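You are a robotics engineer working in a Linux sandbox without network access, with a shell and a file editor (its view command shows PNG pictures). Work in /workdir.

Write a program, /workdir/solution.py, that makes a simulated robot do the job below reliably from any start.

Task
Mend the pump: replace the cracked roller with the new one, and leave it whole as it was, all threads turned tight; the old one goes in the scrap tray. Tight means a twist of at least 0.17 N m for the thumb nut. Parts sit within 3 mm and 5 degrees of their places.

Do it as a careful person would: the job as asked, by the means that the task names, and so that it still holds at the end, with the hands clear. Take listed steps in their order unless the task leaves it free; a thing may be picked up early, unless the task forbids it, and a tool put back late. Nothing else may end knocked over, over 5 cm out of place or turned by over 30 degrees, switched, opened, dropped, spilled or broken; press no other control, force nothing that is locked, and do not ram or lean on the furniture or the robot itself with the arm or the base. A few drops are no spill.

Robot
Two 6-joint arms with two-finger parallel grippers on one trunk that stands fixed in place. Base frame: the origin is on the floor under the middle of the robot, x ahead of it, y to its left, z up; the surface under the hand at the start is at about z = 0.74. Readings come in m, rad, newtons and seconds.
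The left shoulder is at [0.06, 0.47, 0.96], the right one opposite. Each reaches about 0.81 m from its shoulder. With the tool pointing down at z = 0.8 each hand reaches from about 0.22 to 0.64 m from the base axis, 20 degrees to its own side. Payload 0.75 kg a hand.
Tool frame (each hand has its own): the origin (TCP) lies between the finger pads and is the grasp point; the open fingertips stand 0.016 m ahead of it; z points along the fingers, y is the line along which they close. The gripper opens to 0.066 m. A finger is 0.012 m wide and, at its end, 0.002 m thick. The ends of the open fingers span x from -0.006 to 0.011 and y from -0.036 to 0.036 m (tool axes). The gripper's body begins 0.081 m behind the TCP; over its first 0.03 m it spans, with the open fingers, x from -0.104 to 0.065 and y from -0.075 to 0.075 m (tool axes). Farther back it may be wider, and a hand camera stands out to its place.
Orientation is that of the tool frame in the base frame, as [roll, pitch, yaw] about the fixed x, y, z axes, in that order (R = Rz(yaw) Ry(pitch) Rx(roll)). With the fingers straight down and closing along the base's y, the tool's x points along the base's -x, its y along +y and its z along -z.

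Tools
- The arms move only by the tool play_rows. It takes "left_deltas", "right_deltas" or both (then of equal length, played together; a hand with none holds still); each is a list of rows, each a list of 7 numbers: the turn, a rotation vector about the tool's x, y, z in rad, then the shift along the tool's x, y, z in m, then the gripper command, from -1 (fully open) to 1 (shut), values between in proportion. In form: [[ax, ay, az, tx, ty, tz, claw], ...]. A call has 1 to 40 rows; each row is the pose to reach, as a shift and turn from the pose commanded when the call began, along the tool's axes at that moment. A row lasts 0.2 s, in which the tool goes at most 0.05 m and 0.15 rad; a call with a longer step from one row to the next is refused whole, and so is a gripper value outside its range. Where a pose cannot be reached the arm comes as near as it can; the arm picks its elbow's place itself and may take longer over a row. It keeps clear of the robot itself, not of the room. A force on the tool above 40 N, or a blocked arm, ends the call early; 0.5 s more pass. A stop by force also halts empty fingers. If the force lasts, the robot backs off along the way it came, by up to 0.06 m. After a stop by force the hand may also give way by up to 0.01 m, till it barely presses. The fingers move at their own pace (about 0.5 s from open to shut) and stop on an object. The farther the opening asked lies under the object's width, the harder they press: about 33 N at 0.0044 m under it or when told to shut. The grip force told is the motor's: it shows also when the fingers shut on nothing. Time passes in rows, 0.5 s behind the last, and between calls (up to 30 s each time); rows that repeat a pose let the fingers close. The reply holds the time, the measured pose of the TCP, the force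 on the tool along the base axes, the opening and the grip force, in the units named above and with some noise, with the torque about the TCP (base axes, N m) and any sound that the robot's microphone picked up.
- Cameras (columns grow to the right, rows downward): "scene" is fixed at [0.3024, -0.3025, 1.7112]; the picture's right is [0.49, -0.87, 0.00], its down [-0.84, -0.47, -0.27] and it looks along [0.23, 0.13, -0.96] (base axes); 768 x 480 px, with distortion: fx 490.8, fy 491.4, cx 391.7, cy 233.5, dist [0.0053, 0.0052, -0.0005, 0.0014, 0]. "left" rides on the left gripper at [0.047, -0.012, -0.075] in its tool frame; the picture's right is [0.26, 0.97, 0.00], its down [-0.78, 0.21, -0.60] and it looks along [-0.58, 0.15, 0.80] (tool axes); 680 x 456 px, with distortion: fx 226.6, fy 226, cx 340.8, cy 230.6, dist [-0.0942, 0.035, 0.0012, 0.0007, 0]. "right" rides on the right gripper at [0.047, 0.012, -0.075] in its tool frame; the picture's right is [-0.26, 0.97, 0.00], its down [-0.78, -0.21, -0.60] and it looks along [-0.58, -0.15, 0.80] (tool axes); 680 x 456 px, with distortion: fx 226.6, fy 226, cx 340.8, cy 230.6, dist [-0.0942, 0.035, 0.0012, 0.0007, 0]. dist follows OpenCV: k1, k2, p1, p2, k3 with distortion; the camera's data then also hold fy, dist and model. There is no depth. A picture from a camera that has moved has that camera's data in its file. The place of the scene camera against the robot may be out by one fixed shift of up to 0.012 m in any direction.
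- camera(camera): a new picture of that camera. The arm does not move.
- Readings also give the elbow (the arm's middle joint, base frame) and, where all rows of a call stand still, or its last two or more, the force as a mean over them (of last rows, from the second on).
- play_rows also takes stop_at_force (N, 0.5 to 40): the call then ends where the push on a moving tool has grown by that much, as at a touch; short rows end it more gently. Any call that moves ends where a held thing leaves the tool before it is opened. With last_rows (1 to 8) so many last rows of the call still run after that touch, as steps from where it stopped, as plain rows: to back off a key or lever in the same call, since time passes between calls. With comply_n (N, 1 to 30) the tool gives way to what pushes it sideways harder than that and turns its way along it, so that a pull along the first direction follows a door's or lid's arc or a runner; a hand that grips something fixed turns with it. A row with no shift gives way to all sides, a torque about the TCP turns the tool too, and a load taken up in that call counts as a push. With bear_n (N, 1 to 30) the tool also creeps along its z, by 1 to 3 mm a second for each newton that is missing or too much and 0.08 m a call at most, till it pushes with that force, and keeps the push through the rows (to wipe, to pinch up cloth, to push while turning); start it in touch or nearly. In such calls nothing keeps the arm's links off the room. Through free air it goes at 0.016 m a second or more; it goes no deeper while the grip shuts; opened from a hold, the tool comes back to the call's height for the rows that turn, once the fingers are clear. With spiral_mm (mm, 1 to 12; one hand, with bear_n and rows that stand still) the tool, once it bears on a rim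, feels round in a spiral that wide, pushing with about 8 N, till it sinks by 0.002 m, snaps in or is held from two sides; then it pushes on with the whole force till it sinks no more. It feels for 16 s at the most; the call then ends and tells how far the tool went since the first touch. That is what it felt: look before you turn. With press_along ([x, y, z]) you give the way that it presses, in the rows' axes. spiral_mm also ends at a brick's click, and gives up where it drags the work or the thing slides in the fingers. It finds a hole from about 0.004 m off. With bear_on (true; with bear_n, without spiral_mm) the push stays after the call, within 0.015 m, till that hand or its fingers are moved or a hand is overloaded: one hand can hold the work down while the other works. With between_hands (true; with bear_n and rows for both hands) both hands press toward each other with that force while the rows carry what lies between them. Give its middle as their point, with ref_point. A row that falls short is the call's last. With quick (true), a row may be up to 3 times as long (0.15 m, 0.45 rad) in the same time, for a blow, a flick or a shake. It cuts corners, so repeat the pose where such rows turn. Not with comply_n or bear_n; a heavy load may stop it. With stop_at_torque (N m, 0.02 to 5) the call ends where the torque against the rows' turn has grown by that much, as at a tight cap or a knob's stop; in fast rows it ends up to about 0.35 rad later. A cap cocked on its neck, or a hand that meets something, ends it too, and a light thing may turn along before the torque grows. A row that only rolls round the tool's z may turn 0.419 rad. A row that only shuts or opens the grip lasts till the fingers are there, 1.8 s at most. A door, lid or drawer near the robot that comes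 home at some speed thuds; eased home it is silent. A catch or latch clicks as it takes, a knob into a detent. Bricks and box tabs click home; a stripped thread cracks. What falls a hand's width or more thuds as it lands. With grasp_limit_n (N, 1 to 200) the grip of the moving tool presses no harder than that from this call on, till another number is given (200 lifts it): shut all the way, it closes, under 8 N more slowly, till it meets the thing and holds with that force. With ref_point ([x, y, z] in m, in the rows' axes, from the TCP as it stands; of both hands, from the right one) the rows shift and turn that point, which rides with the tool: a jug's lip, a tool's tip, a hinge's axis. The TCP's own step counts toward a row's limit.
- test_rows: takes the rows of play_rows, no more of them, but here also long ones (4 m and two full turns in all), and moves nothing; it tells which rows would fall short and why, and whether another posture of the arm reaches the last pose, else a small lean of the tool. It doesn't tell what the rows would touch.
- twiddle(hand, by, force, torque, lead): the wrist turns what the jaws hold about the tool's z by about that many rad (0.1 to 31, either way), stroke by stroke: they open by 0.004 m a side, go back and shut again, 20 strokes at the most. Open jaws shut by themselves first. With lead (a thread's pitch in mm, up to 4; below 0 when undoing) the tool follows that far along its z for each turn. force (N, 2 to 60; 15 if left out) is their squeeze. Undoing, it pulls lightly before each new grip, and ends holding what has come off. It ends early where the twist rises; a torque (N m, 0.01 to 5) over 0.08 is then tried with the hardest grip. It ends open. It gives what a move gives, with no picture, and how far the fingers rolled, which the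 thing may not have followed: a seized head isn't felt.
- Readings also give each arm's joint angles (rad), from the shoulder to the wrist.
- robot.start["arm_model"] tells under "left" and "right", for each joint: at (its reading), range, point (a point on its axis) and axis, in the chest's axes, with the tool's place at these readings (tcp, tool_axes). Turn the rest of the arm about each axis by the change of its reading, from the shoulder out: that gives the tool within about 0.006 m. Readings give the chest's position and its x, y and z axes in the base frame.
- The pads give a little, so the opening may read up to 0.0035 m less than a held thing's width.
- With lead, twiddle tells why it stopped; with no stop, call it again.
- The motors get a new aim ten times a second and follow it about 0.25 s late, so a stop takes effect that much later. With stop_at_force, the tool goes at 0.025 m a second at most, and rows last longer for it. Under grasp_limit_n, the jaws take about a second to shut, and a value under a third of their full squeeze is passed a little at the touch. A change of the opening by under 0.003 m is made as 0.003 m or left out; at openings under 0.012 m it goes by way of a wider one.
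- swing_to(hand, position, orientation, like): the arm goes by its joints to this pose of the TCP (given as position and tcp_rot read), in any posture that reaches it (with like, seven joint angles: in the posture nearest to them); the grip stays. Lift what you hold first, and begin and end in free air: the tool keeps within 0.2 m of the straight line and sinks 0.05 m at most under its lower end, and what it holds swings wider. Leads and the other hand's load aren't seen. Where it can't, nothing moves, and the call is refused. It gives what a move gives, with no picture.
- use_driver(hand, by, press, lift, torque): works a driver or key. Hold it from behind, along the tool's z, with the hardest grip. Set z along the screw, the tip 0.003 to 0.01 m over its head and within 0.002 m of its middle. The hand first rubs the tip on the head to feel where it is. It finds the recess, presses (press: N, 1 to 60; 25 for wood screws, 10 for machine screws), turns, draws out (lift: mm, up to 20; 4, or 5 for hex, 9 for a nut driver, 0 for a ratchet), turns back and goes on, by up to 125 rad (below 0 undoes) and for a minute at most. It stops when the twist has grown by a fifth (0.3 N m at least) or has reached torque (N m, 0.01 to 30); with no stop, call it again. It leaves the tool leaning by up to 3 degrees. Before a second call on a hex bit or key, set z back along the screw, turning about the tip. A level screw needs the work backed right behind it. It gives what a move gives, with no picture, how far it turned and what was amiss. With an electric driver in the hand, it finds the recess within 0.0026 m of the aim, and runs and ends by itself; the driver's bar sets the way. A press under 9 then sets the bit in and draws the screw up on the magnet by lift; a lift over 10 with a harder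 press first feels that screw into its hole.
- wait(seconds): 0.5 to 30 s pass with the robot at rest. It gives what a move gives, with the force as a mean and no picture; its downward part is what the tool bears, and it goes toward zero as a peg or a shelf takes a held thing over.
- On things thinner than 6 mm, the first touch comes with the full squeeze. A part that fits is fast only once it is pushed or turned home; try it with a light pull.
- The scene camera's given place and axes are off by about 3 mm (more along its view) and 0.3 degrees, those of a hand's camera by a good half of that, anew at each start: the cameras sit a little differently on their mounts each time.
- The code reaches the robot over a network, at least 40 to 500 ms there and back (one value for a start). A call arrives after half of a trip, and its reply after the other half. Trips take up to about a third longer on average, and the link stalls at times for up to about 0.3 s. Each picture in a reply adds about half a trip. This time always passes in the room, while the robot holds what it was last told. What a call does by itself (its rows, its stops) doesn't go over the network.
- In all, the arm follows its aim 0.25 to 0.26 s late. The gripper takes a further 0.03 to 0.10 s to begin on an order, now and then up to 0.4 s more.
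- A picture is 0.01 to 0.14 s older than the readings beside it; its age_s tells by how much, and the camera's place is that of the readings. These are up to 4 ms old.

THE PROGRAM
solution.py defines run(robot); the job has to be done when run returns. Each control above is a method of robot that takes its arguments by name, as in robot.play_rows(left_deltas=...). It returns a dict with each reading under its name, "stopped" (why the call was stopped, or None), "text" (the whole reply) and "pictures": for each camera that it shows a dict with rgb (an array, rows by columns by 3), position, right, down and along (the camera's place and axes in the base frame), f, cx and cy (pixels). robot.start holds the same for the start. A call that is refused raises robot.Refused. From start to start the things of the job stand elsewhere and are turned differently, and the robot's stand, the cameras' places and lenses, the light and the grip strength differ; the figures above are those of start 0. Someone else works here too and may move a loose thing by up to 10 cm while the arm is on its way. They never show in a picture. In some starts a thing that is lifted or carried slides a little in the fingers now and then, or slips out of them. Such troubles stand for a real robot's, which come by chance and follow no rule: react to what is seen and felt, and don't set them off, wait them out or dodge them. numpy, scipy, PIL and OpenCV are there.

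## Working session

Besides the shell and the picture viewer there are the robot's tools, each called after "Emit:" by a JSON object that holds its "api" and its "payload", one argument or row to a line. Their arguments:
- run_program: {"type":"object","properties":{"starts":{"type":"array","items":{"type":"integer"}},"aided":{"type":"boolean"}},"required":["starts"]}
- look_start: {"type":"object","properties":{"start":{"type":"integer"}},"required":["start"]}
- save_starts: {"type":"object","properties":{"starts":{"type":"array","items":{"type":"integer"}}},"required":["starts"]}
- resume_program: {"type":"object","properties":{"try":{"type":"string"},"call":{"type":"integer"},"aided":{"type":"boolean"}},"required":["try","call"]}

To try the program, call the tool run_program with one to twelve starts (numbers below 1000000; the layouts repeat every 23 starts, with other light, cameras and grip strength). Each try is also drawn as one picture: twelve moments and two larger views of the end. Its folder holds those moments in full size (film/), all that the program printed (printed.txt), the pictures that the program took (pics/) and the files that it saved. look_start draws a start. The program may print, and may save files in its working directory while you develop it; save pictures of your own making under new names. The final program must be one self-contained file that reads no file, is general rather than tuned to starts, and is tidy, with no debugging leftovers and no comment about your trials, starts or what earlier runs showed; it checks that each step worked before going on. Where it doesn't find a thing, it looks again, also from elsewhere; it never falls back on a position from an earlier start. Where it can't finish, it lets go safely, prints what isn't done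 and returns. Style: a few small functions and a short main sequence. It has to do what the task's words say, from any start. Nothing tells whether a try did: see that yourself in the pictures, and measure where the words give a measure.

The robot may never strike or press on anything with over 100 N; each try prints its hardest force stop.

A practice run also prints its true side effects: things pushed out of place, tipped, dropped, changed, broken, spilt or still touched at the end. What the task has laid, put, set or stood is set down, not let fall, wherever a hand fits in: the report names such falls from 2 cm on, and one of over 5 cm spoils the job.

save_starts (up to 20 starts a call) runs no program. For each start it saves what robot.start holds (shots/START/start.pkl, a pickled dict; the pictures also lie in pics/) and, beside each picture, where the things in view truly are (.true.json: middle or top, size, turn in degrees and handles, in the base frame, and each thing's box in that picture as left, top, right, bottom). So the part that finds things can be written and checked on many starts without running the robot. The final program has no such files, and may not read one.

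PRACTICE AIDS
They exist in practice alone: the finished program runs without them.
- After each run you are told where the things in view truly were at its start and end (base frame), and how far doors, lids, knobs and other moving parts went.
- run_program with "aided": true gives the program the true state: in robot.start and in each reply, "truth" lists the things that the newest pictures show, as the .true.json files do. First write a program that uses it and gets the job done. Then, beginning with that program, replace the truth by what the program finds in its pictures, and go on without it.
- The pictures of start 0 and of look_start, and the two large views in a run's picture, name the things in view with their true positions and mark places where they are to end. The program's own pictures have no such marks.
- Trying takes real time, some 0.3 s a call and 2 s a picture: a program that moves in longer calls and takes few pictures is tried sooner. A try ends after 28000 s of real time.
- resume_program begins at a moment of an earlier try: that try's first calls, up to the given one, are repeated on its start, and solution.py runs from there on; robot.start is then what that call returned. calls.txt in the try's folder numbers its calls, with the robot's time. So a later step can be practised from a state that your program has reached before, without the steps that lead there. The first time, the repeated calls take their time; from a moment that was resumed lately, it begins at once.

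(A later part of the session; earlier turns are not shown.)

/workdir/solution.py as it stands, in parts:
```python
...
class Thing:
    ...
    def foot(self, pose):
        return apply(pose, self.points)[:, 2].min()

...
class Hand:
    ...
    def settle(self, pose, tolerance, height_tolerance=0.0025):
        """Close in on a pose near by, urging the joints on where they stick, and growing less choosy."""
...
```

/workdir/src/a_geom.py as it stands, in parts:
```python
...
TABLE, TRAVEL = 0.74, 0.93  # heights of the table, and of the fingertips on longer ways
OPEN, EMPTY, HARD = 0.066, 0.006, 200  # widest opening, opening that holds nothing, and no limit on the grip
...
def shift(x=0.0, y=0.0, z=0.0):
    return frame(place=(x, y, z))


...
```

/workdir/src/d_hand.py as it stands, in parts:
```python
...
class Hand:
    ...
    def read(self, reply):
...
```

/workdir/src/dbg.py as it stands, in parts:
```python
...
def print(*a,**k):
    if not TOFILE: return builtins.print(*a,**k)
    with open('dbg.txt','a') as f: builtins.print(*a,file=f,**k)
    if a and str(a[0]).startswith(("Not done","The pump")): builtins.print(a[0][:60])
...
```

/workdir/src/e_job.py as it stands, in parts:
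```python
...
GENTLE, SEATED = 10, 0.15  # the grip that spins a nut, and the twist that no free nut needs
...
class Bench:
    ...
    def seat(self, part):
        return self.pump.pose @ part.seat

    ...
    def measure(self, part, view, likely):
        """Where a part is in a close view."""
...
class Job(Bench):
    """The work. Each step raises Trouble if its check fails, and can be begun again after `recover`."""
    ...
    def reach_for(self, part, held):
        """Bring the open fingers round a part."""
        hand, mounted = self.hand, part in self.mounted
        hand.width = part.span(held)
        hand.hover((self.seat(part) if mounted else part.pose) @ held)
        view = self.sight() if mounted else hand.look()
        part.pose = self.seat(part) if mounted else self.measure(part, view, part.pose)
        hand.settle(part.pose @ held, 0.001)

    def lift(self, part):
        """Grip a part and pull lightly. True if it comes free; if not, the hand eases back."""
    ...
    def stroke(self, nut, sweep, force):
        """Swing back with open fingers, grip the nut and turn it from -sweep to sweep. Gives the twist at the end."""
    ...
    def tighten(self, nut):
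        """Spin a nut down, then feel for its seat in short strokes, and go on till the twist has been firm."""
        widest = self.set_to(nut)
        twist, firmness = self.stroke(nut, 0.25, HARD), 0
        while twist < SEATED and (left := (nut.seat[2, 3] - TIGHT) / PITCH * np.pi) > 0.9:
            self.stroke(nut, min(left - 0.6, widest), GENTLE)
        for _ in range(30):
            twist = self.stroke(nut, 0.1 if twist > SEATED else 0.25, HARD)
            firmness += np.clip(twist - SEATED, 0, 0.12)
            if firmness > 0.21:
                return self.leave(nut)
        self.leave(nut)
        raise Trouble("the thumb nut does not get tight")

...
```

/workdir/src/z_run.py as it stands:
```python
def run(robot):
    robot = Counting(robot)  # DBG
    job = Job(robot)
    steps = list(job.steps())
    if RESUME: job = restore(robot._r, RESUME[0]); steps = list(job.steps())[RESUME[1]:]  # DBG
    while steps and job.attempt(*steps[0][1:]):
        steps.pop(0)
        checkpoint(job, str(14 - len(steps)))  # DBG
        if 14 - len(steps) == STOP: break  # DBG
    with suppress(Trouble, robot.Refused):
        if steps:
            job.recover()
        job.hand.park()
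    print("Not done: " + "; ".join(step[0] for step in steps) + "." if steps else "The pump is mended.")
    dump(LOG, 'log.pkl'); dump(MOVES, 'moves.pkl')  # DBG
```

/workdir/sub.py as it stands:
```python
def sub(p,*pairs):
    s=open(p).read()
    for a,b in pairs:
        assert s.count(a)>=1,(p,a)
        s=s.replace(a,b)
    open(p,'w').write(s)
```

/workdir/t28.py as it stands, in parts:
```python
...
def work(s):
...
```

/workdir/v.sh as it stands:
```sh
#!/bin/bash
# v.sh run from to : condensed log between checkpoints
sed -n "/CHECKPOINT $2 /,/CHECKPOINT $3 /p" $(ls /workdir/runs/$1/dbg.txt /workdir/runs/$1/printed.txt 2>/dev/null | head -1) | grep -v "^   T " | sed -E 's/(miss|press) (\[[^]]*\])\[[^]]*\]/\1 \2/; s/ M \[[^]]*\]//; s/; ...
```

```bash
cd /workdir && ./v.sh 042_start1153 9 12 | cut -c1-200; grep -n "passed its limit" runs/042_start1172/dbg.txt | cut -c1-300
```

```text
== CHECKPOINT 9 call 278 t 559.0
 find bridge 2 0.86 [304.6 185.7 736.8][-0. -0. 130.7]
 measure bridge [1.2 -1. -1.1][0. -0.2 -0.4] 0.79 [0.8 1.1 -28.1] [-0.5 1.3 -5. ] [-0.5 1.2 -5.1] [-0.6 1.3 -5.1] [-0.5 1.3 -5.2]
Trouble: stopped in row 4 (left hand): the force on the tool passed its limit at 40 N (the readings are from after the stop).
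trouble t 578.5 p [306.2 183.3 745.8] op 0.0295 F [-0.7 -1.5 2.5] gf 0.1 ['stops so far: 1, the hardest at 40 N', 'stopped in row 4 (left hand): the force on the tool passed its limit at 40 N (the rea
 sight [-0.3 -0.6 0.3][0. -0.1 -0. ] 0.94 chi 0
 find bridge 2 0.92 [304.1 185.4 737.3][0. -0. 130.5]
 measure bridge [-1.4 0.9 2.7][-0. -0.2 0.1] 0.87 [-0.4 -0.4 -14.7] [1.6 -2.1 -0.5] [1.5 -2.1 -0.6] [1.5 -2.1 -0.5] [1.7 -2. -0.6] [1.4 -2.1 -0.6] [1.5 -2.1 -0.7]
gripped t 612.0 p [300.7 186.5 745.7] op 0.0151 F [-3.9 3.5 5. ] gf 33.7 ['stops so far: 1, the hardest at 40 N']
 risen 0.0219 t 614.0 p [301.5 188.4 767.6] op 0.0151 F [1.9 -3.6 0.6] gf 32.6 ['stops so far: 1, the hardest at 40 N']
 measure bridge [-0.7 -1. 1.1][-0. -0.3 0.4] 1.0
 sight [-0.2 0.5 -0.1][0. 0.1 -0. ] 0.94 chi 0
 measure bridge [-0.1 0.1 0.3][0. -0.1 -0.2] 0.91 [1.2 -0.5 8. ] [1.1 -0.5 8.2] [1. -0.6 6.6] [0.5 -1. 4.6] [0.7 -0.4 -0.1] [0.6 -0.3 -0. ]
 press [0.6 -0.3 -14. ] [8.5 -7.2 1.5]
 press [1.1 -0.7 -0.8] [-11.8 8.9 -3.1]
 press [-0.7 0.4 -0.3] [10. -9.1 5.2]
 sight [-0.1 -0.1 0.1][-0. 0.1 0. ] 0.96 chi 0
 measure bridge [-0.1 -0. 0.1][-0.1 -0.2 -0.2] 0.94
 sight [0. -0.2 -0. ][0.1 -0.2 0. ] 0.95 chi 1
 measure bridge [0.6 -0.4 0.5][-0.1 -0.1 -0.1] 0.85
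== CHECKPOINT 10 call 320 t 638.5
 find cover 2 0.9 [412.9 388.5 739.5][-0. 0. 169.4]
 measure cover [-0.5 -0.2 1.5][-0. 0.3 0.2] 0.87 [-0.5 0.9 -25.4] [0.2 0.4 -0.4]
gripped t 654.8 p [412.8 387.8 783.3] op 0.0112 F [6.2 -2.5 0. ] gf 33.2 ['stops so far: 1, the hardest at 40 N']
 risen 0.0347 t 657.1 p [413.3 387.3 818. ] op 0.0112 F [1.9 0.1 -1.4] gf 33.3 ['stops so far: 1, the hardest at 40 N']
 measure cover [-0. 0.2 0.5][0.5 -0.4 0.1] 0.96
 sight [-0. -0. 0.][0.2 -0.2 -0.1] 0.92 chi 0
 measure cover [0.4 -0. -0.1][0.2 -0.2 0.2] 0.63 [-0.2 0.7 -0.1] [1. -2.6 3.1] [-1. 1.1 0.7] [0.9 -0.6 1.1] [0.6 -0.2 1. ]
 press [0.2 0.4 -20. ] [1.4 -1.4 -0.2]
 press [0.4 -0.4 -6.1] [13.8 -11.6 1.2]
 press [-0. -0.4 -1.1] [1.2 -2.5 3. ]
 press [-0.1 0. -1.3] [-14.2 13.1 -3.5]
 sight [-0.1 0. -0.2][-0. -0. 0.] 0.94 chi 0
 measure cover [0.4 -0.1 -0. ][0.2 -0.1 0.3] 0.42
 sight [-0.2 -0.2 0.1][0.1 -0.1 -0.1] 0.94 chi 0
 measure cover [0.1 0.3 0.3][0.2 -0. -0.2] 0.44
== CHECKPOINT 11 call 342 t 681.2
 find thumb nut 1 1.0 [306.4 -17.4 738.7][-0. 0. 167.3]
 measure thumb nut [-1.7 0.4 1.2][-0. -0.1 -0.1] 0.93 [-1.8 0.4 -26.2] [1.3 -2. 2.9] [-0.4 1.6 -2.2] [1. -0.9 -1.5] [0.4 0.3 -1.9]
gripped t 700.2 p [304.3 -17.4 752.5] op 0.0234 F [5. -8.9 0.4] gf 33.1 ['stops so far: 1, the hardest at 40 N']
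 risen 0.0222 t 702.2 p [304.3 -16.6 774.7] op 0.0234 F [1.3 -0.9 0.1] gf 33.1 ['stops so far: 1, the hardest at 40 N']
 measure thumb nut [-0.8 0.5 0.7][-0.1 -0.1 0.1] 0.92
 sight [1.1 0.4 0.7][-0.3 -0.1 -0.1] 0.94 chi 2
 measure thumb nut [0. -0. -0.][-0. -0. 0.] 0.96 [-0.8 0.5 -2.2] [3.4 -3.2 3.9] [0.5 -0.4 3.5] [0.1 -0.2 2.8] [0.2 -0. -4.9] [0.7 -0.5 -1.2]
 press [0.8 -0.5 -12.2] [-12.9 11.3 -4.6]
 press [0.6 -0.3 -5.6] [-16.3 15.2 -3.9]
 press [1.1 -0.3 -0.8] [12.4 -12.7 6.2]
 press [1. -0.1 -0.7] [1.1 -0.7 4.6]
 sight [0.2 0.3 0.1][-0.2 0.1 0.1] 0.95 chi 0
 measure thumb nut [-0.1 0.1 0.3][-0. -0. 0.] 1.0
 sight [-0.3 0.3 0.3][-0.1 -0. -0.1] 0.95 chi 0
 measure thumb nut [-0.3 -0.1 0.3][-0.1 -0. -0.1] 0.99
 sight [0.3 0.2 0. ][-0.1 -0. 0. ] 0.95 chi 0 [0.6 1.4 -30.1] [-0. -0.8 -0.5]
 measure thumb nut [-0.8 -0. 0.7][-0.1 -0.1 0.1] 0.98 [0.3 1.8 -1.5]
stroke 0.25 twist -0.03 t 737.0 p [511.6 1.7 866.7] op 0.0238 F [9.6 -8.2 -1.2] gf 32.9 ['stops so far: 1, the hardest at 40 N']
[]
 measure thumb nut [-0.3 -0.4 0. ][-0. 0. 0.] 0.97 [0.7 -0. -3.4]
stroke 0.75 twist 0.11 t 743.2 p [511.6 2.6 868.5] op 0.0241 F [-13.8 9.5 -6.5] gf 7.9 ['stops so far: 1, the hardest at 40 N']
[]
 measure thumb nut [-0.3 -0.1 -0.4][0. 0. -0.1] 1.0 [0.8 -1. 1.7]
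stroke 0.75 twist 0.03 t 750.1 p [511.2 3.8 863.5] op 0.0241 F [4. -4.2 -3.4] gf 8.7 ['stops so far: 1, the hardest at 40 N']
[]
 measure thumb nut [-0.4 -0. -0.2][0. -0. -0.] 0.98 [0.4 1.1 -5.1] [0.4 1.1 -5.1] [0.3 -0.1 2.6]
stroke 0.75 twist 0.08 t 758.6 p [511.2 1.9 864.3] op 0.0245 F [-9.3 5.9 -6.1] gf 7.8 ['stops so far: 1, the hardest at 40 N']
[]
 measure thumb nut [-0.3 0.5 -1.3][-0. -0. -0.1] 1.0 [0.3 1.5 -5. ] [0.3 1.5 -5. ] [1.3 -1.3 0.8]
stroke 0.75 twist 0.07 t 767.2 p [510.7 4.7 862.2] op 0.0241 F [5.5 -5.5 -2.9] gf 8.9 ['stops so far: 1, the hardest at 40 N']
[]
 measure thumb nut [0.4 -0.5 0.7][0. -0. -0.1] 0.98 [2.5 -0.1 -1.3]
stroke 0.75 twist -0.03 t 773.8 p [511. 4.4 864.6] op 0.0241 F [3.3 -2. -2. ] gf 8.0 ['stops so far: 1, the hardest at 40 N']
[]
 measure thumb nut [-0.2 -0.1 -0. ][-0. -0. -0.1] 0.97 [0.7 0. 0.2]
stroke 0.75 twist -0.04 t 780.8 p [510.6 2.1 866.8] op 0.0241 F [-7.1 5.3 -5.4] gf 8.6 ['stops so far: 1, the hardest at 40 N']
[]
 measure thumb nut [-0.3 0. -0.3][0. -0. -0.1] 0.97 [0.5 -0.6 -0.2]
stroke 0.75 twist 0.15 t 787.5 p [510.5 2.5 866.1] op 0.0241 F [-19.7 14.6 -8.6] gf 7.4 ['stops so far: 1, the hardest at 40 N']
[]
 measure thumb nut [-0.1 -0.3 -0.2][0. 0. -0.] 0.97 [1. 0.1 -3.5]
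stroke 0.75 twist 0.15 t 794.4 p [510.5 2.1 866.6] op 0.0241 F [-15.4 11.4 -8. ] gf 7.8 ['stops so far: 1, the hardest at 40 N']
[]
 measure thumb nut [-0.3 -0.1 -0.2][0.1 -0. -0.1] 1.0 [1.4 0. 2.1]
stroke 0.75 twist 0.10 t 801.7 p [510.4 2.9 860.9] op 0.0241 F [-11.8 8.1 -5.3] gf 9.5 ['stops so far: 1, the hardest at 40 N']
[]
 measure thumb nut [-0. 0.2 -0.2][-0. -0. -0.] 0.98 [1.1 0.1 -1.9]
stroke 0.75 twist 0.03 t 808.7 p [510.6 2.3 865.9] op 0.0241 F [3.3 -4. -2.6] gf 8.5 ['stops so far: 1, the hardest at 40 N']
[]
 measure thumb nut [0.1 -0.2 -0.2][0. -0. -0.] 0.97 [1. 0.2 -3.8]
stroke 0.75 twist 0.12 t 815.7 p [510.7 2.2 866.3] op 0.0241 F [-12.2 9.4 -6. ] gf 8.9 ['stops so far: 1, the hardest at 40 N']
[]
 measure thumb nut [-0.1 0. -0.4][-0. -0. -0.1] 0.97 [1.3 0.4 2.4]
stroke 0.75 twist -0.06 t 822.4 p [510.1 2.7 860.1] op 0.0241 F [2.7 -2.6 -4.1] gf 8.5 ['stops so far: 1, the hardest at 40 N']
[]
 measure thumb nut [-0.5 0.2 -0.9][-0. -0.1 0.1] 0.95 [0.9 1.1 -5.7] [0.9 1.1 -5.7] [1.3 -0.5 1.6]
stroke 0.75 twist -0.09 t 831.1 p [509.4 3.8 860.4] op 0.0241 F [7.2 -5. -0.5] gf 7.5 ['stops so far: 1, the hardest at 40 N']
[]
 measure thumb nut [-0.5 -0.7 0.5][0. -0. -0.1] 0.97 [0.3 -1.4 2. ]
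stroke 0.75 twist 0.10 t 837.8 p [509.5 2. 859.9] op 0.0245 F [-10.7 5.2 -6. ] gf 8.5 ['stops so far: 1, the hardest at 40 N']
[]
 measure thumb nut [-0.2 -0. -0.7][0. -0. -0.] 0.97 [1.1 0.2 -2.1]
stroke 0.75 twist 0.12 t 844.5 p [509.3 2. 864.4] op 0.0245 F [-11.2 9.5 -7.7] gf 8.8 ['stops so far: 1, the hardest at 40 N']
[]
 measure thumb nut [0.4 0.1 0.2][-0. 0. -0.1] 0.95 [2.2 0.1 0.3]
stroke 0.75 twist 0.08 t 851.2 p [508.8 2.5 861.5] op 0.0241 F [-7.6 4.2 -6. ] gf 8.4 ['stops so far: 1, the hardest at 40 N']
[]
 measure thumb nut [-0.7 -0.2 -0.5][0. 0. 0.1] 0.92 [0.1 -0.6 -4.1] [0.1 -0.6 -4.1] [0. 1.1 2.3]
stroke 0.75 twist 0.17 t 859.4 p [508.4 0.5 859.4] op 0.0241 F [-20.2 14.7 -9.1] gf 8.5 ['stops so far: 1, the hardest at 40 N']
[]
 measure thumb nut [-0.6 -0.2 -0.2][0.1 0. -0.1] 0.97 [-0.4 -1.2 -0.9]
stroke 0.75 twist 0.09 t 866.2 p [508.4 1.2 862.6] op 0.0241 F [-12.5 8.1 -6.7] gf 8.4 ['stops so far: 1, the hardest at 40 N']
[]
 measure thumb nut [-0.1 0.1 -0.5][0. 0. -0.] 0.95 [1.2 0.3 -3. ]
stroke 0.75 twist 0.08 t 873.0 p [508.4 1.1 863.4] op 0.0241 F [3. -2.1 -3. ] gf 9.5 ['stops so far: 1, the hardest at 40 N']
[]
 measure thumb nut [0.2 -0. 0.7][0. 0. -0.1] 0.97 [1.6 -0.2 1.4]
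stroke 0.75 twist 0.02 t 879.7 p [508.1 1.9 858.3] op 0.0241 F [10.4 -8.4 -1.7] gf 8.1 ['stops so far: 1, the hardest at 40 N']
[]
 measure thumb nut [-0.1 -0. -0.9][0. -0. -0.1] 0.98 [2.2 -0.4 1. ]
stroke 0.75 twist 0.03 t 886.4 p [508.2 3.1 859.2] op 0.0238 F [4. -2.7 -2.8] gf 9.6 ['stops so far: 1, the hardest at 40 N']
[]
 measure thumb nut [-0.3 -0.1 -0.1][0. -0. 0.1] 0.98 [2.2 -1.8 1.4] [2.2 -1.8 1.4] [-0.7 1.6 0. ]
stroke 0.75 twist 0.09 t 894.9 p [508.3 -1.5 859.4] op 0.0241 F [3. -3.3 -4.8] gf 9.4 ['stops so far: 1, the hardest at 40 N']
[]
 measure thumb nut [0.2 -0.1 0.2][-0. -0. -0.] 0.92 [1.1 0.8 -0.2]
stroke 0.75 twist 0.06 t 901.9 p [507.9 1.5 860.3] op 0.0241 F [-10.2 7.6 -6.3] gf 9.0 ['stops so far: 1, the hardest at 40 N']
[]
 measure thumb nut [-0.1 -0.1 -0.4][0. -0. -0.1] 0.94 [1.3 -0.4 1.3]
stroke 0.75 twist 0.08 t 908.6 p [508. 2.1 858.6] op 0.0241 F [-6.9 4.8 -5.3] gf 8.6 ['stops so far: 1, the hardest at 40 N']
[]
 measure thumb nut [-0.1 0.3 -0.3][-0. -0. -0.1] 0.97 [1.5 -0.3 -0.1]
stroke 0.25 twist 0.08 t 913.5 p [506.8 1.2 859.5] op 0.0234 F [-0.4 -1.3 -2.4] gf 33.1 ['stops so far: 1, the hardest at 40 N']
[]
 measure thumb nut [-0.1 -0.1 0. ][-0. -0. 0.] 1.0 [0.2 -0.7 1.2]
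stroke 0.25 twist -0.04 t 918.0 p [506.9 0.9 858.1] op 0.0238 F [-3.7 1.1 -5.3] gf 33.0 ['stops so far: 1, the hardest at 40 N']
[]
 measure thumb nut [-0.1 -0.1 -0.3][0. -0. -0.1] 0.97 [0.7 -1. 0.1]
stroke 0.25 twist 0.11 t 922.4 p [506.1 1. 859.2] op 0.0234 F [-3.8 2.2 -4.8] gf 33.0 ['stops so far: 1, the hardest at 40 N']
[]
 measure thumb nut [-0.8 -0.3 -0.3][-0. -0.1 -0.1] 0.97 [1.1 -0.8 0.9]
stroke 0.25 twist 0.19 t 926.7 p [506.3 0.1 858.9] op 0.0238 F [-10.8 9.1 -0.6] gf 33.1 ['stops so far: 1, the hardest at 40 N']
[]
 measure thumb nut [0.4 -0. 0.1][-0. 0. -0.1] 0.97 [0.4 -0.8 2.9]
stroke 0.10 twist 0.10 t 931.0 p [506.8 -1.4 857.9] op 0.0234 F [7.3 -7.3 0.7] gf 32.5 ['stops so far: 1, the hardest at 40 N']
[]
 measure thumb nut [-0.8 -0.3 -0. ][0. -0. 0.] 0.95 [0.9 -1.8 0. ]
stroke 0.25 twist 0.33 t 935.4 p [504.9 1. 859.3] op 0.0234 F [0.5 -0.8 -3.6] gf 33.3 ['stops so far: 1, the hardest at 40 N']
[]
 measure thumb nut [0.2 -0.2 0.1][-0. -0.1 -0.1] 0.98 [2.3 -0.9 2.9]
Trouble: stopped in row 1 (left hand): the force on the tool passed its limit at 40 N (the readings are from after the stop).
trouble t 938.8 p [505.4 0.1 858.2] op 0.031 F [-10.8 11.3 0.1] gf 5.1 ['stops so far: 2, the hardest at 40 N', 'stopped in row 1 (left hand): the force on the tool passed its limit at 40 N (the readi
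 sight [0.5 1.2 0.2][0.2 0. 2.7] 0.95 chi 45
 sight [0.6 0.4 0.3][0. 0.1 0.5] 0.97 chi 2
 sight [1.3 1.2 -0. ][-0.6 0.3 0.1] 0.93 chi 2
 sight [0.3 0.1 0.1][0.2 0.2 0.1] 0.96 chi 0
 on pump thumb nut 1.0 [61.8 -0.4 110.4][-0. 1.5 0. ]
 sight [2.4 0.7 -0.4][-0.2 0. 0. ] 0.93 chi 6 [-0. -1. -22.2] [-0.9 1.5 -2.9] [0.1 -0.6 1.6]
 measure thumb nut [-1.1 -0.3 0.9][-0. -0. 0.] 0.94 [-0.9 -0.5 4.1] [-0.9 -0.5 4.1] [0.1 0.4 -0.3]
stroke 0.25 twist 0.25 t 976.0 p [510.4 2.7 859.2] op 0.0238 F [-2.9 1.2 -3.4] gf 33.3 ['stops so far: 2, the hardest at 40 N']
[]
 measure thumb nut [0.3 0.2 -0.2][-0.1 0. -0.2] 0.97 [2.3 -1.4 2.5] [2.3 -1.4 2.5] [-0.7 1.8 -1.2]
stroke 0.10 twist 0.16 t 981.9 p [512.2 0.4 859.9] op 0.0234 F [2.7 -3.3 -1.5] gf 33.1 ['stops so far: 2, the hardest at 40 N']
[]
 measure thumb nut [-0. -0.1 -0.3][-0. -0.1 -0.1] 0.92 [-0. -0.8 -0.9]
stroke 0.10 twist 0.31 t 986.0 p [510.6 1.9 859.7] op 0.0234 F [-3.3 0.7 -1. ] gf 32.8 ['stops so far: 2, the hardest at 40 N']
[]
 measure thumb nut [-0.5 -0.1 0.1][0. -0. -0.1] 0.89 [0.2 -0.5 -1.3]
stroke 0.10 twist 0.16 t 990.2 p [511.1 1.5 860.4] op 0.0234 F [14.4 -13.8 5.1] gf 33.2 ['stops so far: 2, the hardest at 40 N']
[]
 measure thumb nut [0. -0.1 0.1][0. -0.1 -0.2] 0.97 [1.8 -0.7 0.3]
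stroke 0.10 twist 0.07 t 994.0 p [510.3 2.1 858.6] op 0.0234 F [6.2 -6.2 1. ] gf 33.1 ['stops so far: 2, the hardest at 40 N']
[]
 measure thumb nut [-0.4 -0.2 0.3][-0. -0. 0.1] 0.98 [-0.3 0.3 1.1]
stroke 0.25 twist 0.27 t 998.6 p [509.9 1.9 858. ] op 0.0234 F [-11.4 9.4 -7.5] gf 33.1 ['stops so far: 2, the hardest at 40 N']
[]
 sight [1.7 0.6 -0.1][0. 0.1 0.6] 0.92 chi 5
 measure thumb nut [-0.6 -0.1 0.4][-0. -0.1 0. ] 0.94
== CHECKPOINT 12 call 513 t 1005.9
```

View /workdir/runs/042_start1153/film.png

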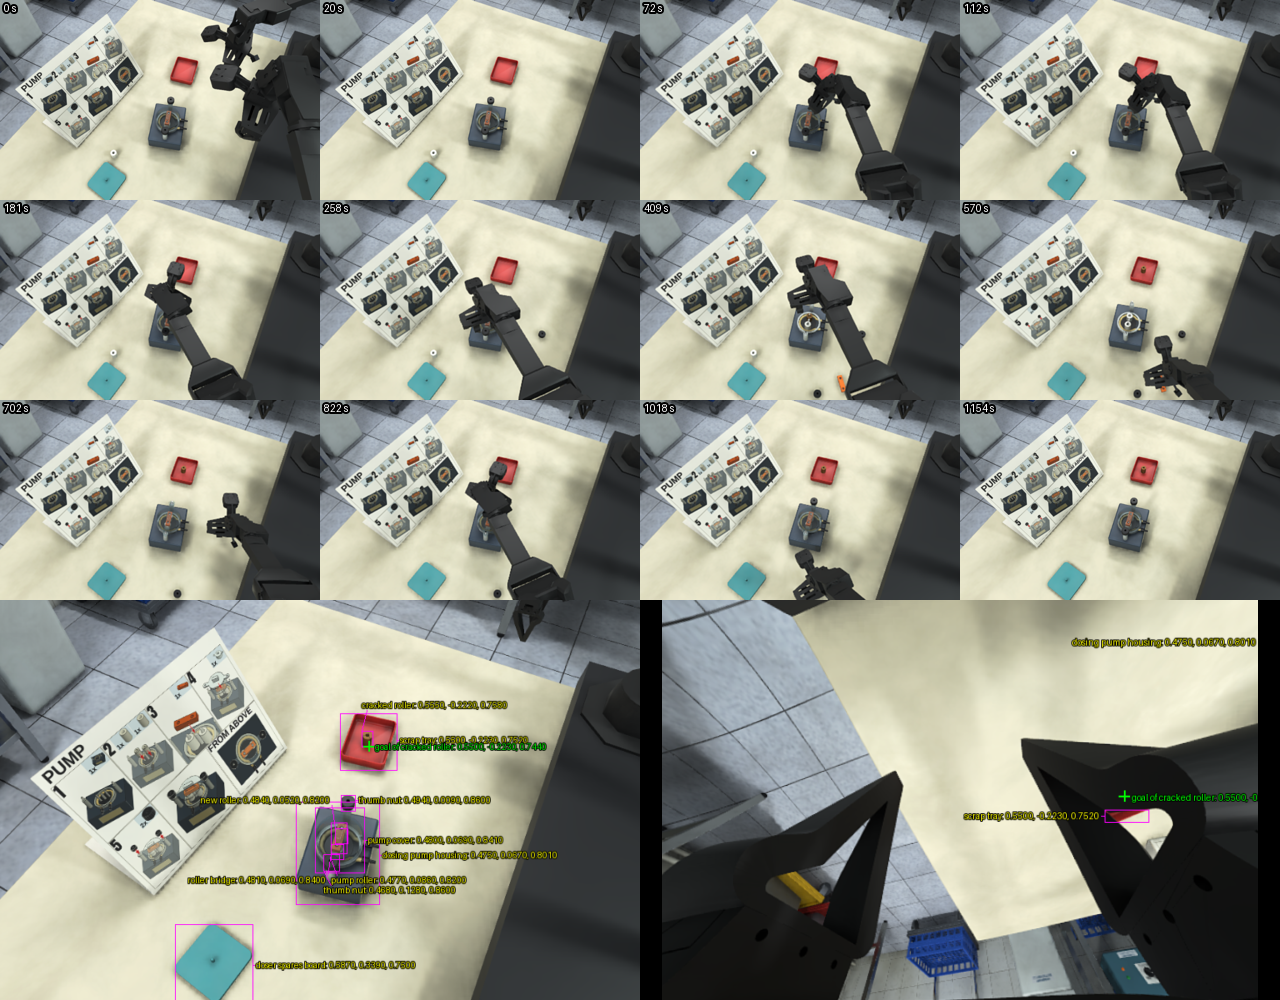

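```bash
cd /workdir && cat > t38.py <<'E'
import re,glob,sys
for d in sorted(sum((glob.glob(f'runs/{a}*/dbg.txt') for a in sys.argv[1:]),[])):
    t=open(d).read()
    if 'CHECKPOINT 11 ' not in t: continue
    t=t.split('CHECKPOINT 11 ')[1]
    print(d.split('/')[1])
    for seg in re.split('CHECKPOINT 1[23] ',t)[:2]:
        S=re.findall(r'stroke ([-\d.]+) twist ([-\d.]+).*\n\[\(([\d.]+), ([-\d.]+)\)',seg)
        if not S: continue
        out=[];prev=None;tot=0
        for sw,tw,z,y in S:
            sw,y=float(sw),float(y)
            if prev is not None:
                exp=sw*2*57.3; dy=(prev-y-exp+180)%360-180+exp; tot+=dy
                out.append(f'{sw}:{dy:.0f}/{tw}')
            prev=y
        print('  ','far ' if len(S)>20 else 'near',f'tot {tot:.0f} end {y:.0f} |',' '.join(out[-8:]))
E
python t38.py 035 036 037 041
```

```text
037_start230
   far  tot 2203 end 2 | 0.47:91/0.02 0.25:55/-0.04 0.25:30/0.01 0.25:28/0.15 0.25:18/0.12 0.25:3/0.30 0.1:1/0.18 0.1:8/0.27
037_start231
   near tot 1031 end 34 | 2.8:389/0.04 2.8:320/0.05 2.8:322/0.06
037_start234
   near tot 2549 end -60 | 2.8:315/0.04 1.2:315/0.05 0.25:134/0.05 0.25:28/0.04 0.25:28/0.07 0.25:27/0.15 0.25:28/0.35 0.1:23/0.44
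037_start235
   far  tot 2185 end -34 | 0.1:19/0.20 0.1:6/0.11 0.25:1/0.25 0.1:1/0.19 0.1:1/0.09 0.25:-0/0.10 0.25:1/0.13 0.25:1/0.16
037_start236
   far  tot 2179 end -18 | 0.76:91/0.08 0.76:88/0.03 0.53:89/-0.05 0.25:60/-0.04 0.25:31/0.08 0.25:22/0.25 0.1:10/0.21 0.1:-0/0.29
037_start238
   near tot 2183 end 29 | 2.8:318/0.05 2.8:315/0.09 1.2:-42/0.09 0.25:138/0.05 0.25:28/0.01 0.25:28/0.13 0.25:27/0.41 0.1:21/0.53
037_start240
   near tot 2161 end -18 | 2.8:320/0.02 2.8:322/0.05 2.8:324/0.03 1.2:-41/0.04 0.25:135/0.05 0.25:30/0.16 0.1:28/0.23 0.1:10/0.37
037_start241
   far  tot 2189 end 60 | 0.74:84/0.07 0.74:85/-0.08 0.74:87/-0.11 0.25:89/-0.01 0.25:30/0.10 0.25:33/0.01 0.25:31/0.29 0.1:25/0.35
037_start242
   far  tot 2201 end -14 | 0.1:5/0.17 0.1:1/0.16 0.1:2/0.11 0.25:2/0.10 0.25:6/0.12 0.25:4/0.17 0.1:1/0.22 0.1:-0/0.22
037_start243
   near tot 2528 end 49 | 2.8:315/0.08 2.8:314/0.02 1.2:314/0.08 0.25:133/0.12 0.25:28/0.08 0.25:29/0.05 0.25:27/0.26 0.1:26/0.40
041_start321
   far  tot 2178 end -139 | 0.72:84/0.14 0.72:93/0.06 0.67:92/0.02 0.25:73/0.02 0.25:30/0.24 0.1:24/0.21 0.1:1/0.10 0.25:1/0.25
   near tot 2165 end -121 | 2.8:319/0.00 2.8:319/0.02 2.8:320/0.02 1.2:-41/0.07 0.25:137/0.05 0.25:28/0.02 0.25:29/0.28 0.1:26/0.42
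041_start322
   far  tot 2200 end -128 | 0.37:88/0.03 0.25:42/-0.01 0.25:30/-0.03 0.25:29/0.04 0.25:26/0.15 0.25:18/0.16 0.1:4/0.37 0.1:4/0.31
   near tot 2539 end 39 | 2.8:318/0.04 2.8:318/0.05 1.2:311/-0.02 0.25:136/0.06 0.25:27/0.04 0.25:28/0.12 0.25:28/0.25 0.1:27/0.30
041_start323
   near tot 2189 end -168 | 2.8:321/0.04 2.8:319/0.03 1.2:-42/0.02 0.25:136/0.08 0.25:27/0.05 0.25:28/0.07 0.25:28/0.34 0.1:24/0.46
041_start324
   far  tot 2103 end -90 | 0.74:85/-0.06 0.74:80/0.06 0.74:87/0.08 0.74:125/0.13 0.74:81/0.11 0.74:87/0.10 0.25:85/0.58 0.1:41/0.25
   near tot 2172 end 131 | 2.8:320/0.03 2.8:320/0.04 1.2:-41/0.06 0.25:136/0.11 0.25:30/0.05 0.25:28/0.24 0.1:27/0.22 0.1:6/0.31
```

```bash
cd /workdir && cat > t39.py <<'E'
import re,glob,sys,numpy as np,collections
num=lambda s:np.array(s.split(),float)
R=collections.defaultdict(list); D=collections.defaultdict(list)
for d in sorted(sum((glob.glob(f'runs/{a}*/dbg.txt') for a in sys.argv[1:]),[])):
    t=open(d).read()
    for m in re.finditer(r' find ([a-z ]+) \d+ ([\d.]+) \[([^]]*)\]\[([^]]*)\]\n  measure \1 \[([^]]*)\]\[[^]]*\] ([\d.]+)\n((?:    miss.*\n)+)(?:gripped t [\d.]+ p \[([^]]*)\].*\n(?:  risen.*\n)+  measure \1 \[([^]]*)\])?',t):
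        n,q,p,r,dm,q2,miss,g,after=m.groups()
        if abs(num(r)[:2]).max()>20: continue
        z=num(p)[2]+num(dm)[2]-740
        R[n].append((round(z,1),after and round(num(after)[2],1),miss.count('miss')))
    for m in re.finditer(r'measure ([a-z ]+) .*\ndown .*\n\[([^]]*)\]',t): D[m.group(1)].append(num(m.group(2))[2])
for n in R: print(n,' '.join(f'{a}/{b}/{c}' for a,b,c in sorted(R[n],key=lambda x:x[0])))
for n in D: print('down',n,np.round(np.quantile(D[n],[0,.1,.5,.9,1]),1))
E
python t39.py 041 042
```

```text
new roller -1.8/-0.2/3 -1.5/-0.3/3 -1.4/0.8/2 -1.4/0.4/2 -1.4/-0.2/2 -1.2/-0.9/4 -0.9/-1.0/2 -0.8/0.4/5 -0.5/-0.4/5 -0.5/-0.3/2 -0.4/-0.3/3 -0.3/0.6/2 -0.3/0.1/3 -0.2/0.4/4 0.1/0.2/3 0.1/-0.5/3 0.2/0.5/3 0.4/-0.1/4 0.4/-0.3/3 0.6/-0.2/6 1.0/-0.4/6 4.3/0.5/5 4.4/1.5/7 4.4/2.7/3 5.1/1.6/7 6.9/0.6/3 7.1/1.2/4 7.2/0.6/2
bridge -4.3/None/5 -1.8/1.1/3 -1.4/1.2/4 -1.4/1.4/3 -1.1/0.5/2 -1.0/0.3/2 -1.0/0.8/6 -0.8/0.4/6 -0.5/0.5/3 -0.2/0.4/4 -0.1/0.1/2 0.0/-0.2/2 0.0/1.1/7 0.0/0.4/3 0.0/0.7/2 0.3/0.2/4 0.5/0.0/5 0.5/-0.1/3 0.6/0.2/3 1.1/0.7/3
cover -0.9/0.6/3 -0.6/0.5/7 -0.5/0.1/2 -0.3/0.4/2 -0.2/0.4/2 -0.2/-0.2/3 0.0/0.4/3 0.1/0.4/2 0.2/0.2/2 0.3/-0.0/2 0.4/0.2/2 0.5/0.1/2 0.6/-0.2/2 0.6/-0.0/2 0.8/0.1/5 0.8/0.3/2 1.0/0.5/2 1.2/0.3/2 1.4/0.0/2 1.8/0.1/2
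thumb nut -1.5/0.4/2 -1.5/-0.0/5 -1.2/0.6/3 -0.8/0.3/8 -0.8/0.1/5 -0.6/0.2/6 -0.5/0.8/2 -0.5/0.3/2 -0.5/1.1/3 -0.5/0.3/2 -0.4/0.7/3 -0.3/0.7/3 -0.2/1.0/5 -0.2/1.1/2 -0.1/0.5/3 -0.1/0.7/5 0.0/0.4/2 0.1/1.1/4 0.1/0.7/2 0.2/0.8/2 0.2/0.9/2 0.3/0.9/3 0.3/0.9/4 0.5/0.6/2 0.6/0.5/2 0.6/0.6/3 0.6/1.0/3 0.7/1.2/4 0.9/0.7/5 0.9/0.9/2 1.0/0.8/3 1.3/1.3/3 1.4/0.9/2 1.5/1.0/2 1.7/-0.5/4 1.7/1.1/2 1.7/0.9/2
cracked roller -1.4/2.2/2 -0.6/0.2/2 0.3/0.2/8
down new roller [-2.4 -1.7 -0.2  1.   1.4]
down thumb nut [-1.6 -0.4  1.   2.7  3.4]
down cover [0.1 0.4 0.8 1.8 2.1]
down bridge [-0.6 -0.1  1.2  1.9  2. ]
down cracked roller [-1.3 -1.   0.   1.4  1.7]
```

```bash
cd /workdir && python - <<'E'
from sub import sub
sub('src/e_job.py',
("""        part.pose = self.seat(part) if mounted else self.measure(part, view, part.pose)
        hand.settle(part.pose @ held, 0.001)
""","""        pose = self.seat(part) if mounted else self.measure(part, view, part.pose)
        part.pose = shift(z=max(TABLE - 0.001 - part.foot(pose), 0)) @ pose  # nothing lies under the table's top
        hand.settle(part.pose @ held, 0.001)
"""),
("""        twist, firmness = self.stroke(nut, 0.25, HARD), 0
""","""        twist, firmness = self.stroke(nut, 0.25, HARD), 0
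        most = 0.12 if self.hand.stance is None else 0.08  # that one stroke counts: a leaning hand feels less surely
"""),
("firmness += np.clip(twist - SEATED, 0, 0.12)","firmness += np.clip(twist - SEATED, 0, most)"),
)
s=open('src/a_geom.py').read()
if not s.startswith('"""'):
    open('src/a_geom.py','w').write('''"""Mend the dosing pump: thumb nuts, cover and bridge off, the cracked roller into the scrap tray, the new one in,
and all back on, with the nuts tight.

Things are found by their colours and measured by fitting their outlines to the pictures. Each look at the pump also
corrects the readings of the arm that looks. `Job.steps` lists the work.
"""

'''+s)
E
cat > final.sh <<'E'
#!/bin/bash
cd /workdir; cat src/[a-e]_*.py src/z_run.py | grep -v "# DBG" > solution.py; python -c "import ast;ast.parse(open('solution.py').read())"; wc solution.py
E
chmod +x final.sh; ./final.sh; python -m pyflakes solution.py 2>&1 | head; python -m pycodestyle --max-line-length=130 solution.py 2>&1 | head; awk 'length>125{print FNR": "length}' solution.py | tr '\n' ' '; grep -n "print\|open(" solution.py; grep -n -B3 -A2 "^# -----" solution.py; tail -16 solution.py
```

```text
 1214  7366 60103 solution.py
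python3.13: No module named pyflakes
python3.13: No module named pycodestyle
395: 126 397: 127 470: 130 511: 126 539: 128 591: 132 600: 130 648: 128 1188:                print(f"Trouble: {trouble}.")
1214:    print("Not done: " + "; ".join(step[0] for step in steps) + "." if steps else "The pump is mended.")
23-    """A step did not work."""
24-
25-
26:# ---------------------------------------------------------------- geometry
27-
28-def rot(vector):
--
95-    return np.block([[axes, np.cross(pose[:3, 3], axes.T).T], [np.zeros((3, 3)), axes]])
96-
97-
98:# ---------------------------------------------------------------- shapes
99-# A shape is a list of convex solids (points, layer, edge). A solid hides the outlines of those of its own and lower
100-# layers. Its own outline is not used, or darker or lighter than what lies round it, or either.
--
165-TRAY = [(slab(64, 49, 1.5, 24, 8), 0, DARK)]
166-BOARD = [(slab(50, 50, 0, 8, 10), 0, DARK)]
167-
168:# ---------------------------------------------------------------- vision
169-
170-WIDE = (14, 10, 6, 4, 3, 2, 2)  # how far edges are sought, in pixels, round by round
--
380-        return shift(*base[:2, 3], self.foot(pose)) @ turn(z=bearing(base[:, 0])) @ self.rest(pose)
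381-
382-
383:# ---------------------------------------------------------------- the arms
384-
385-class Hand:
--
605-            self.go(*stations, free=width > 0, haste=3, grasp_limit_n=force)
606-
607-
608:# ---------------------------------------------------------------- the job
609-
610-TRIES = 5  # at each step
            yield f"mount the {part.name}", self.mount, part
        for nut in self.nuts:
            yield "screw a thumb nut on tight", self.fasten, nut
        yield "check the scrap tray", self.scrap, self.old


def run(robot):
    job = Job(robot)
    steps = list(job.steps())
    while steps and job.attempt(*steps[0][1:]):
        steps.pop(0)
    with suppress(Trouble, robot.Refused):
        if steps:
            job.recover()
        job.hand.park()
    print("Not done: " + "; ".join(step[0] for step in steps) + "." if steps else "The pump is mended.")
```

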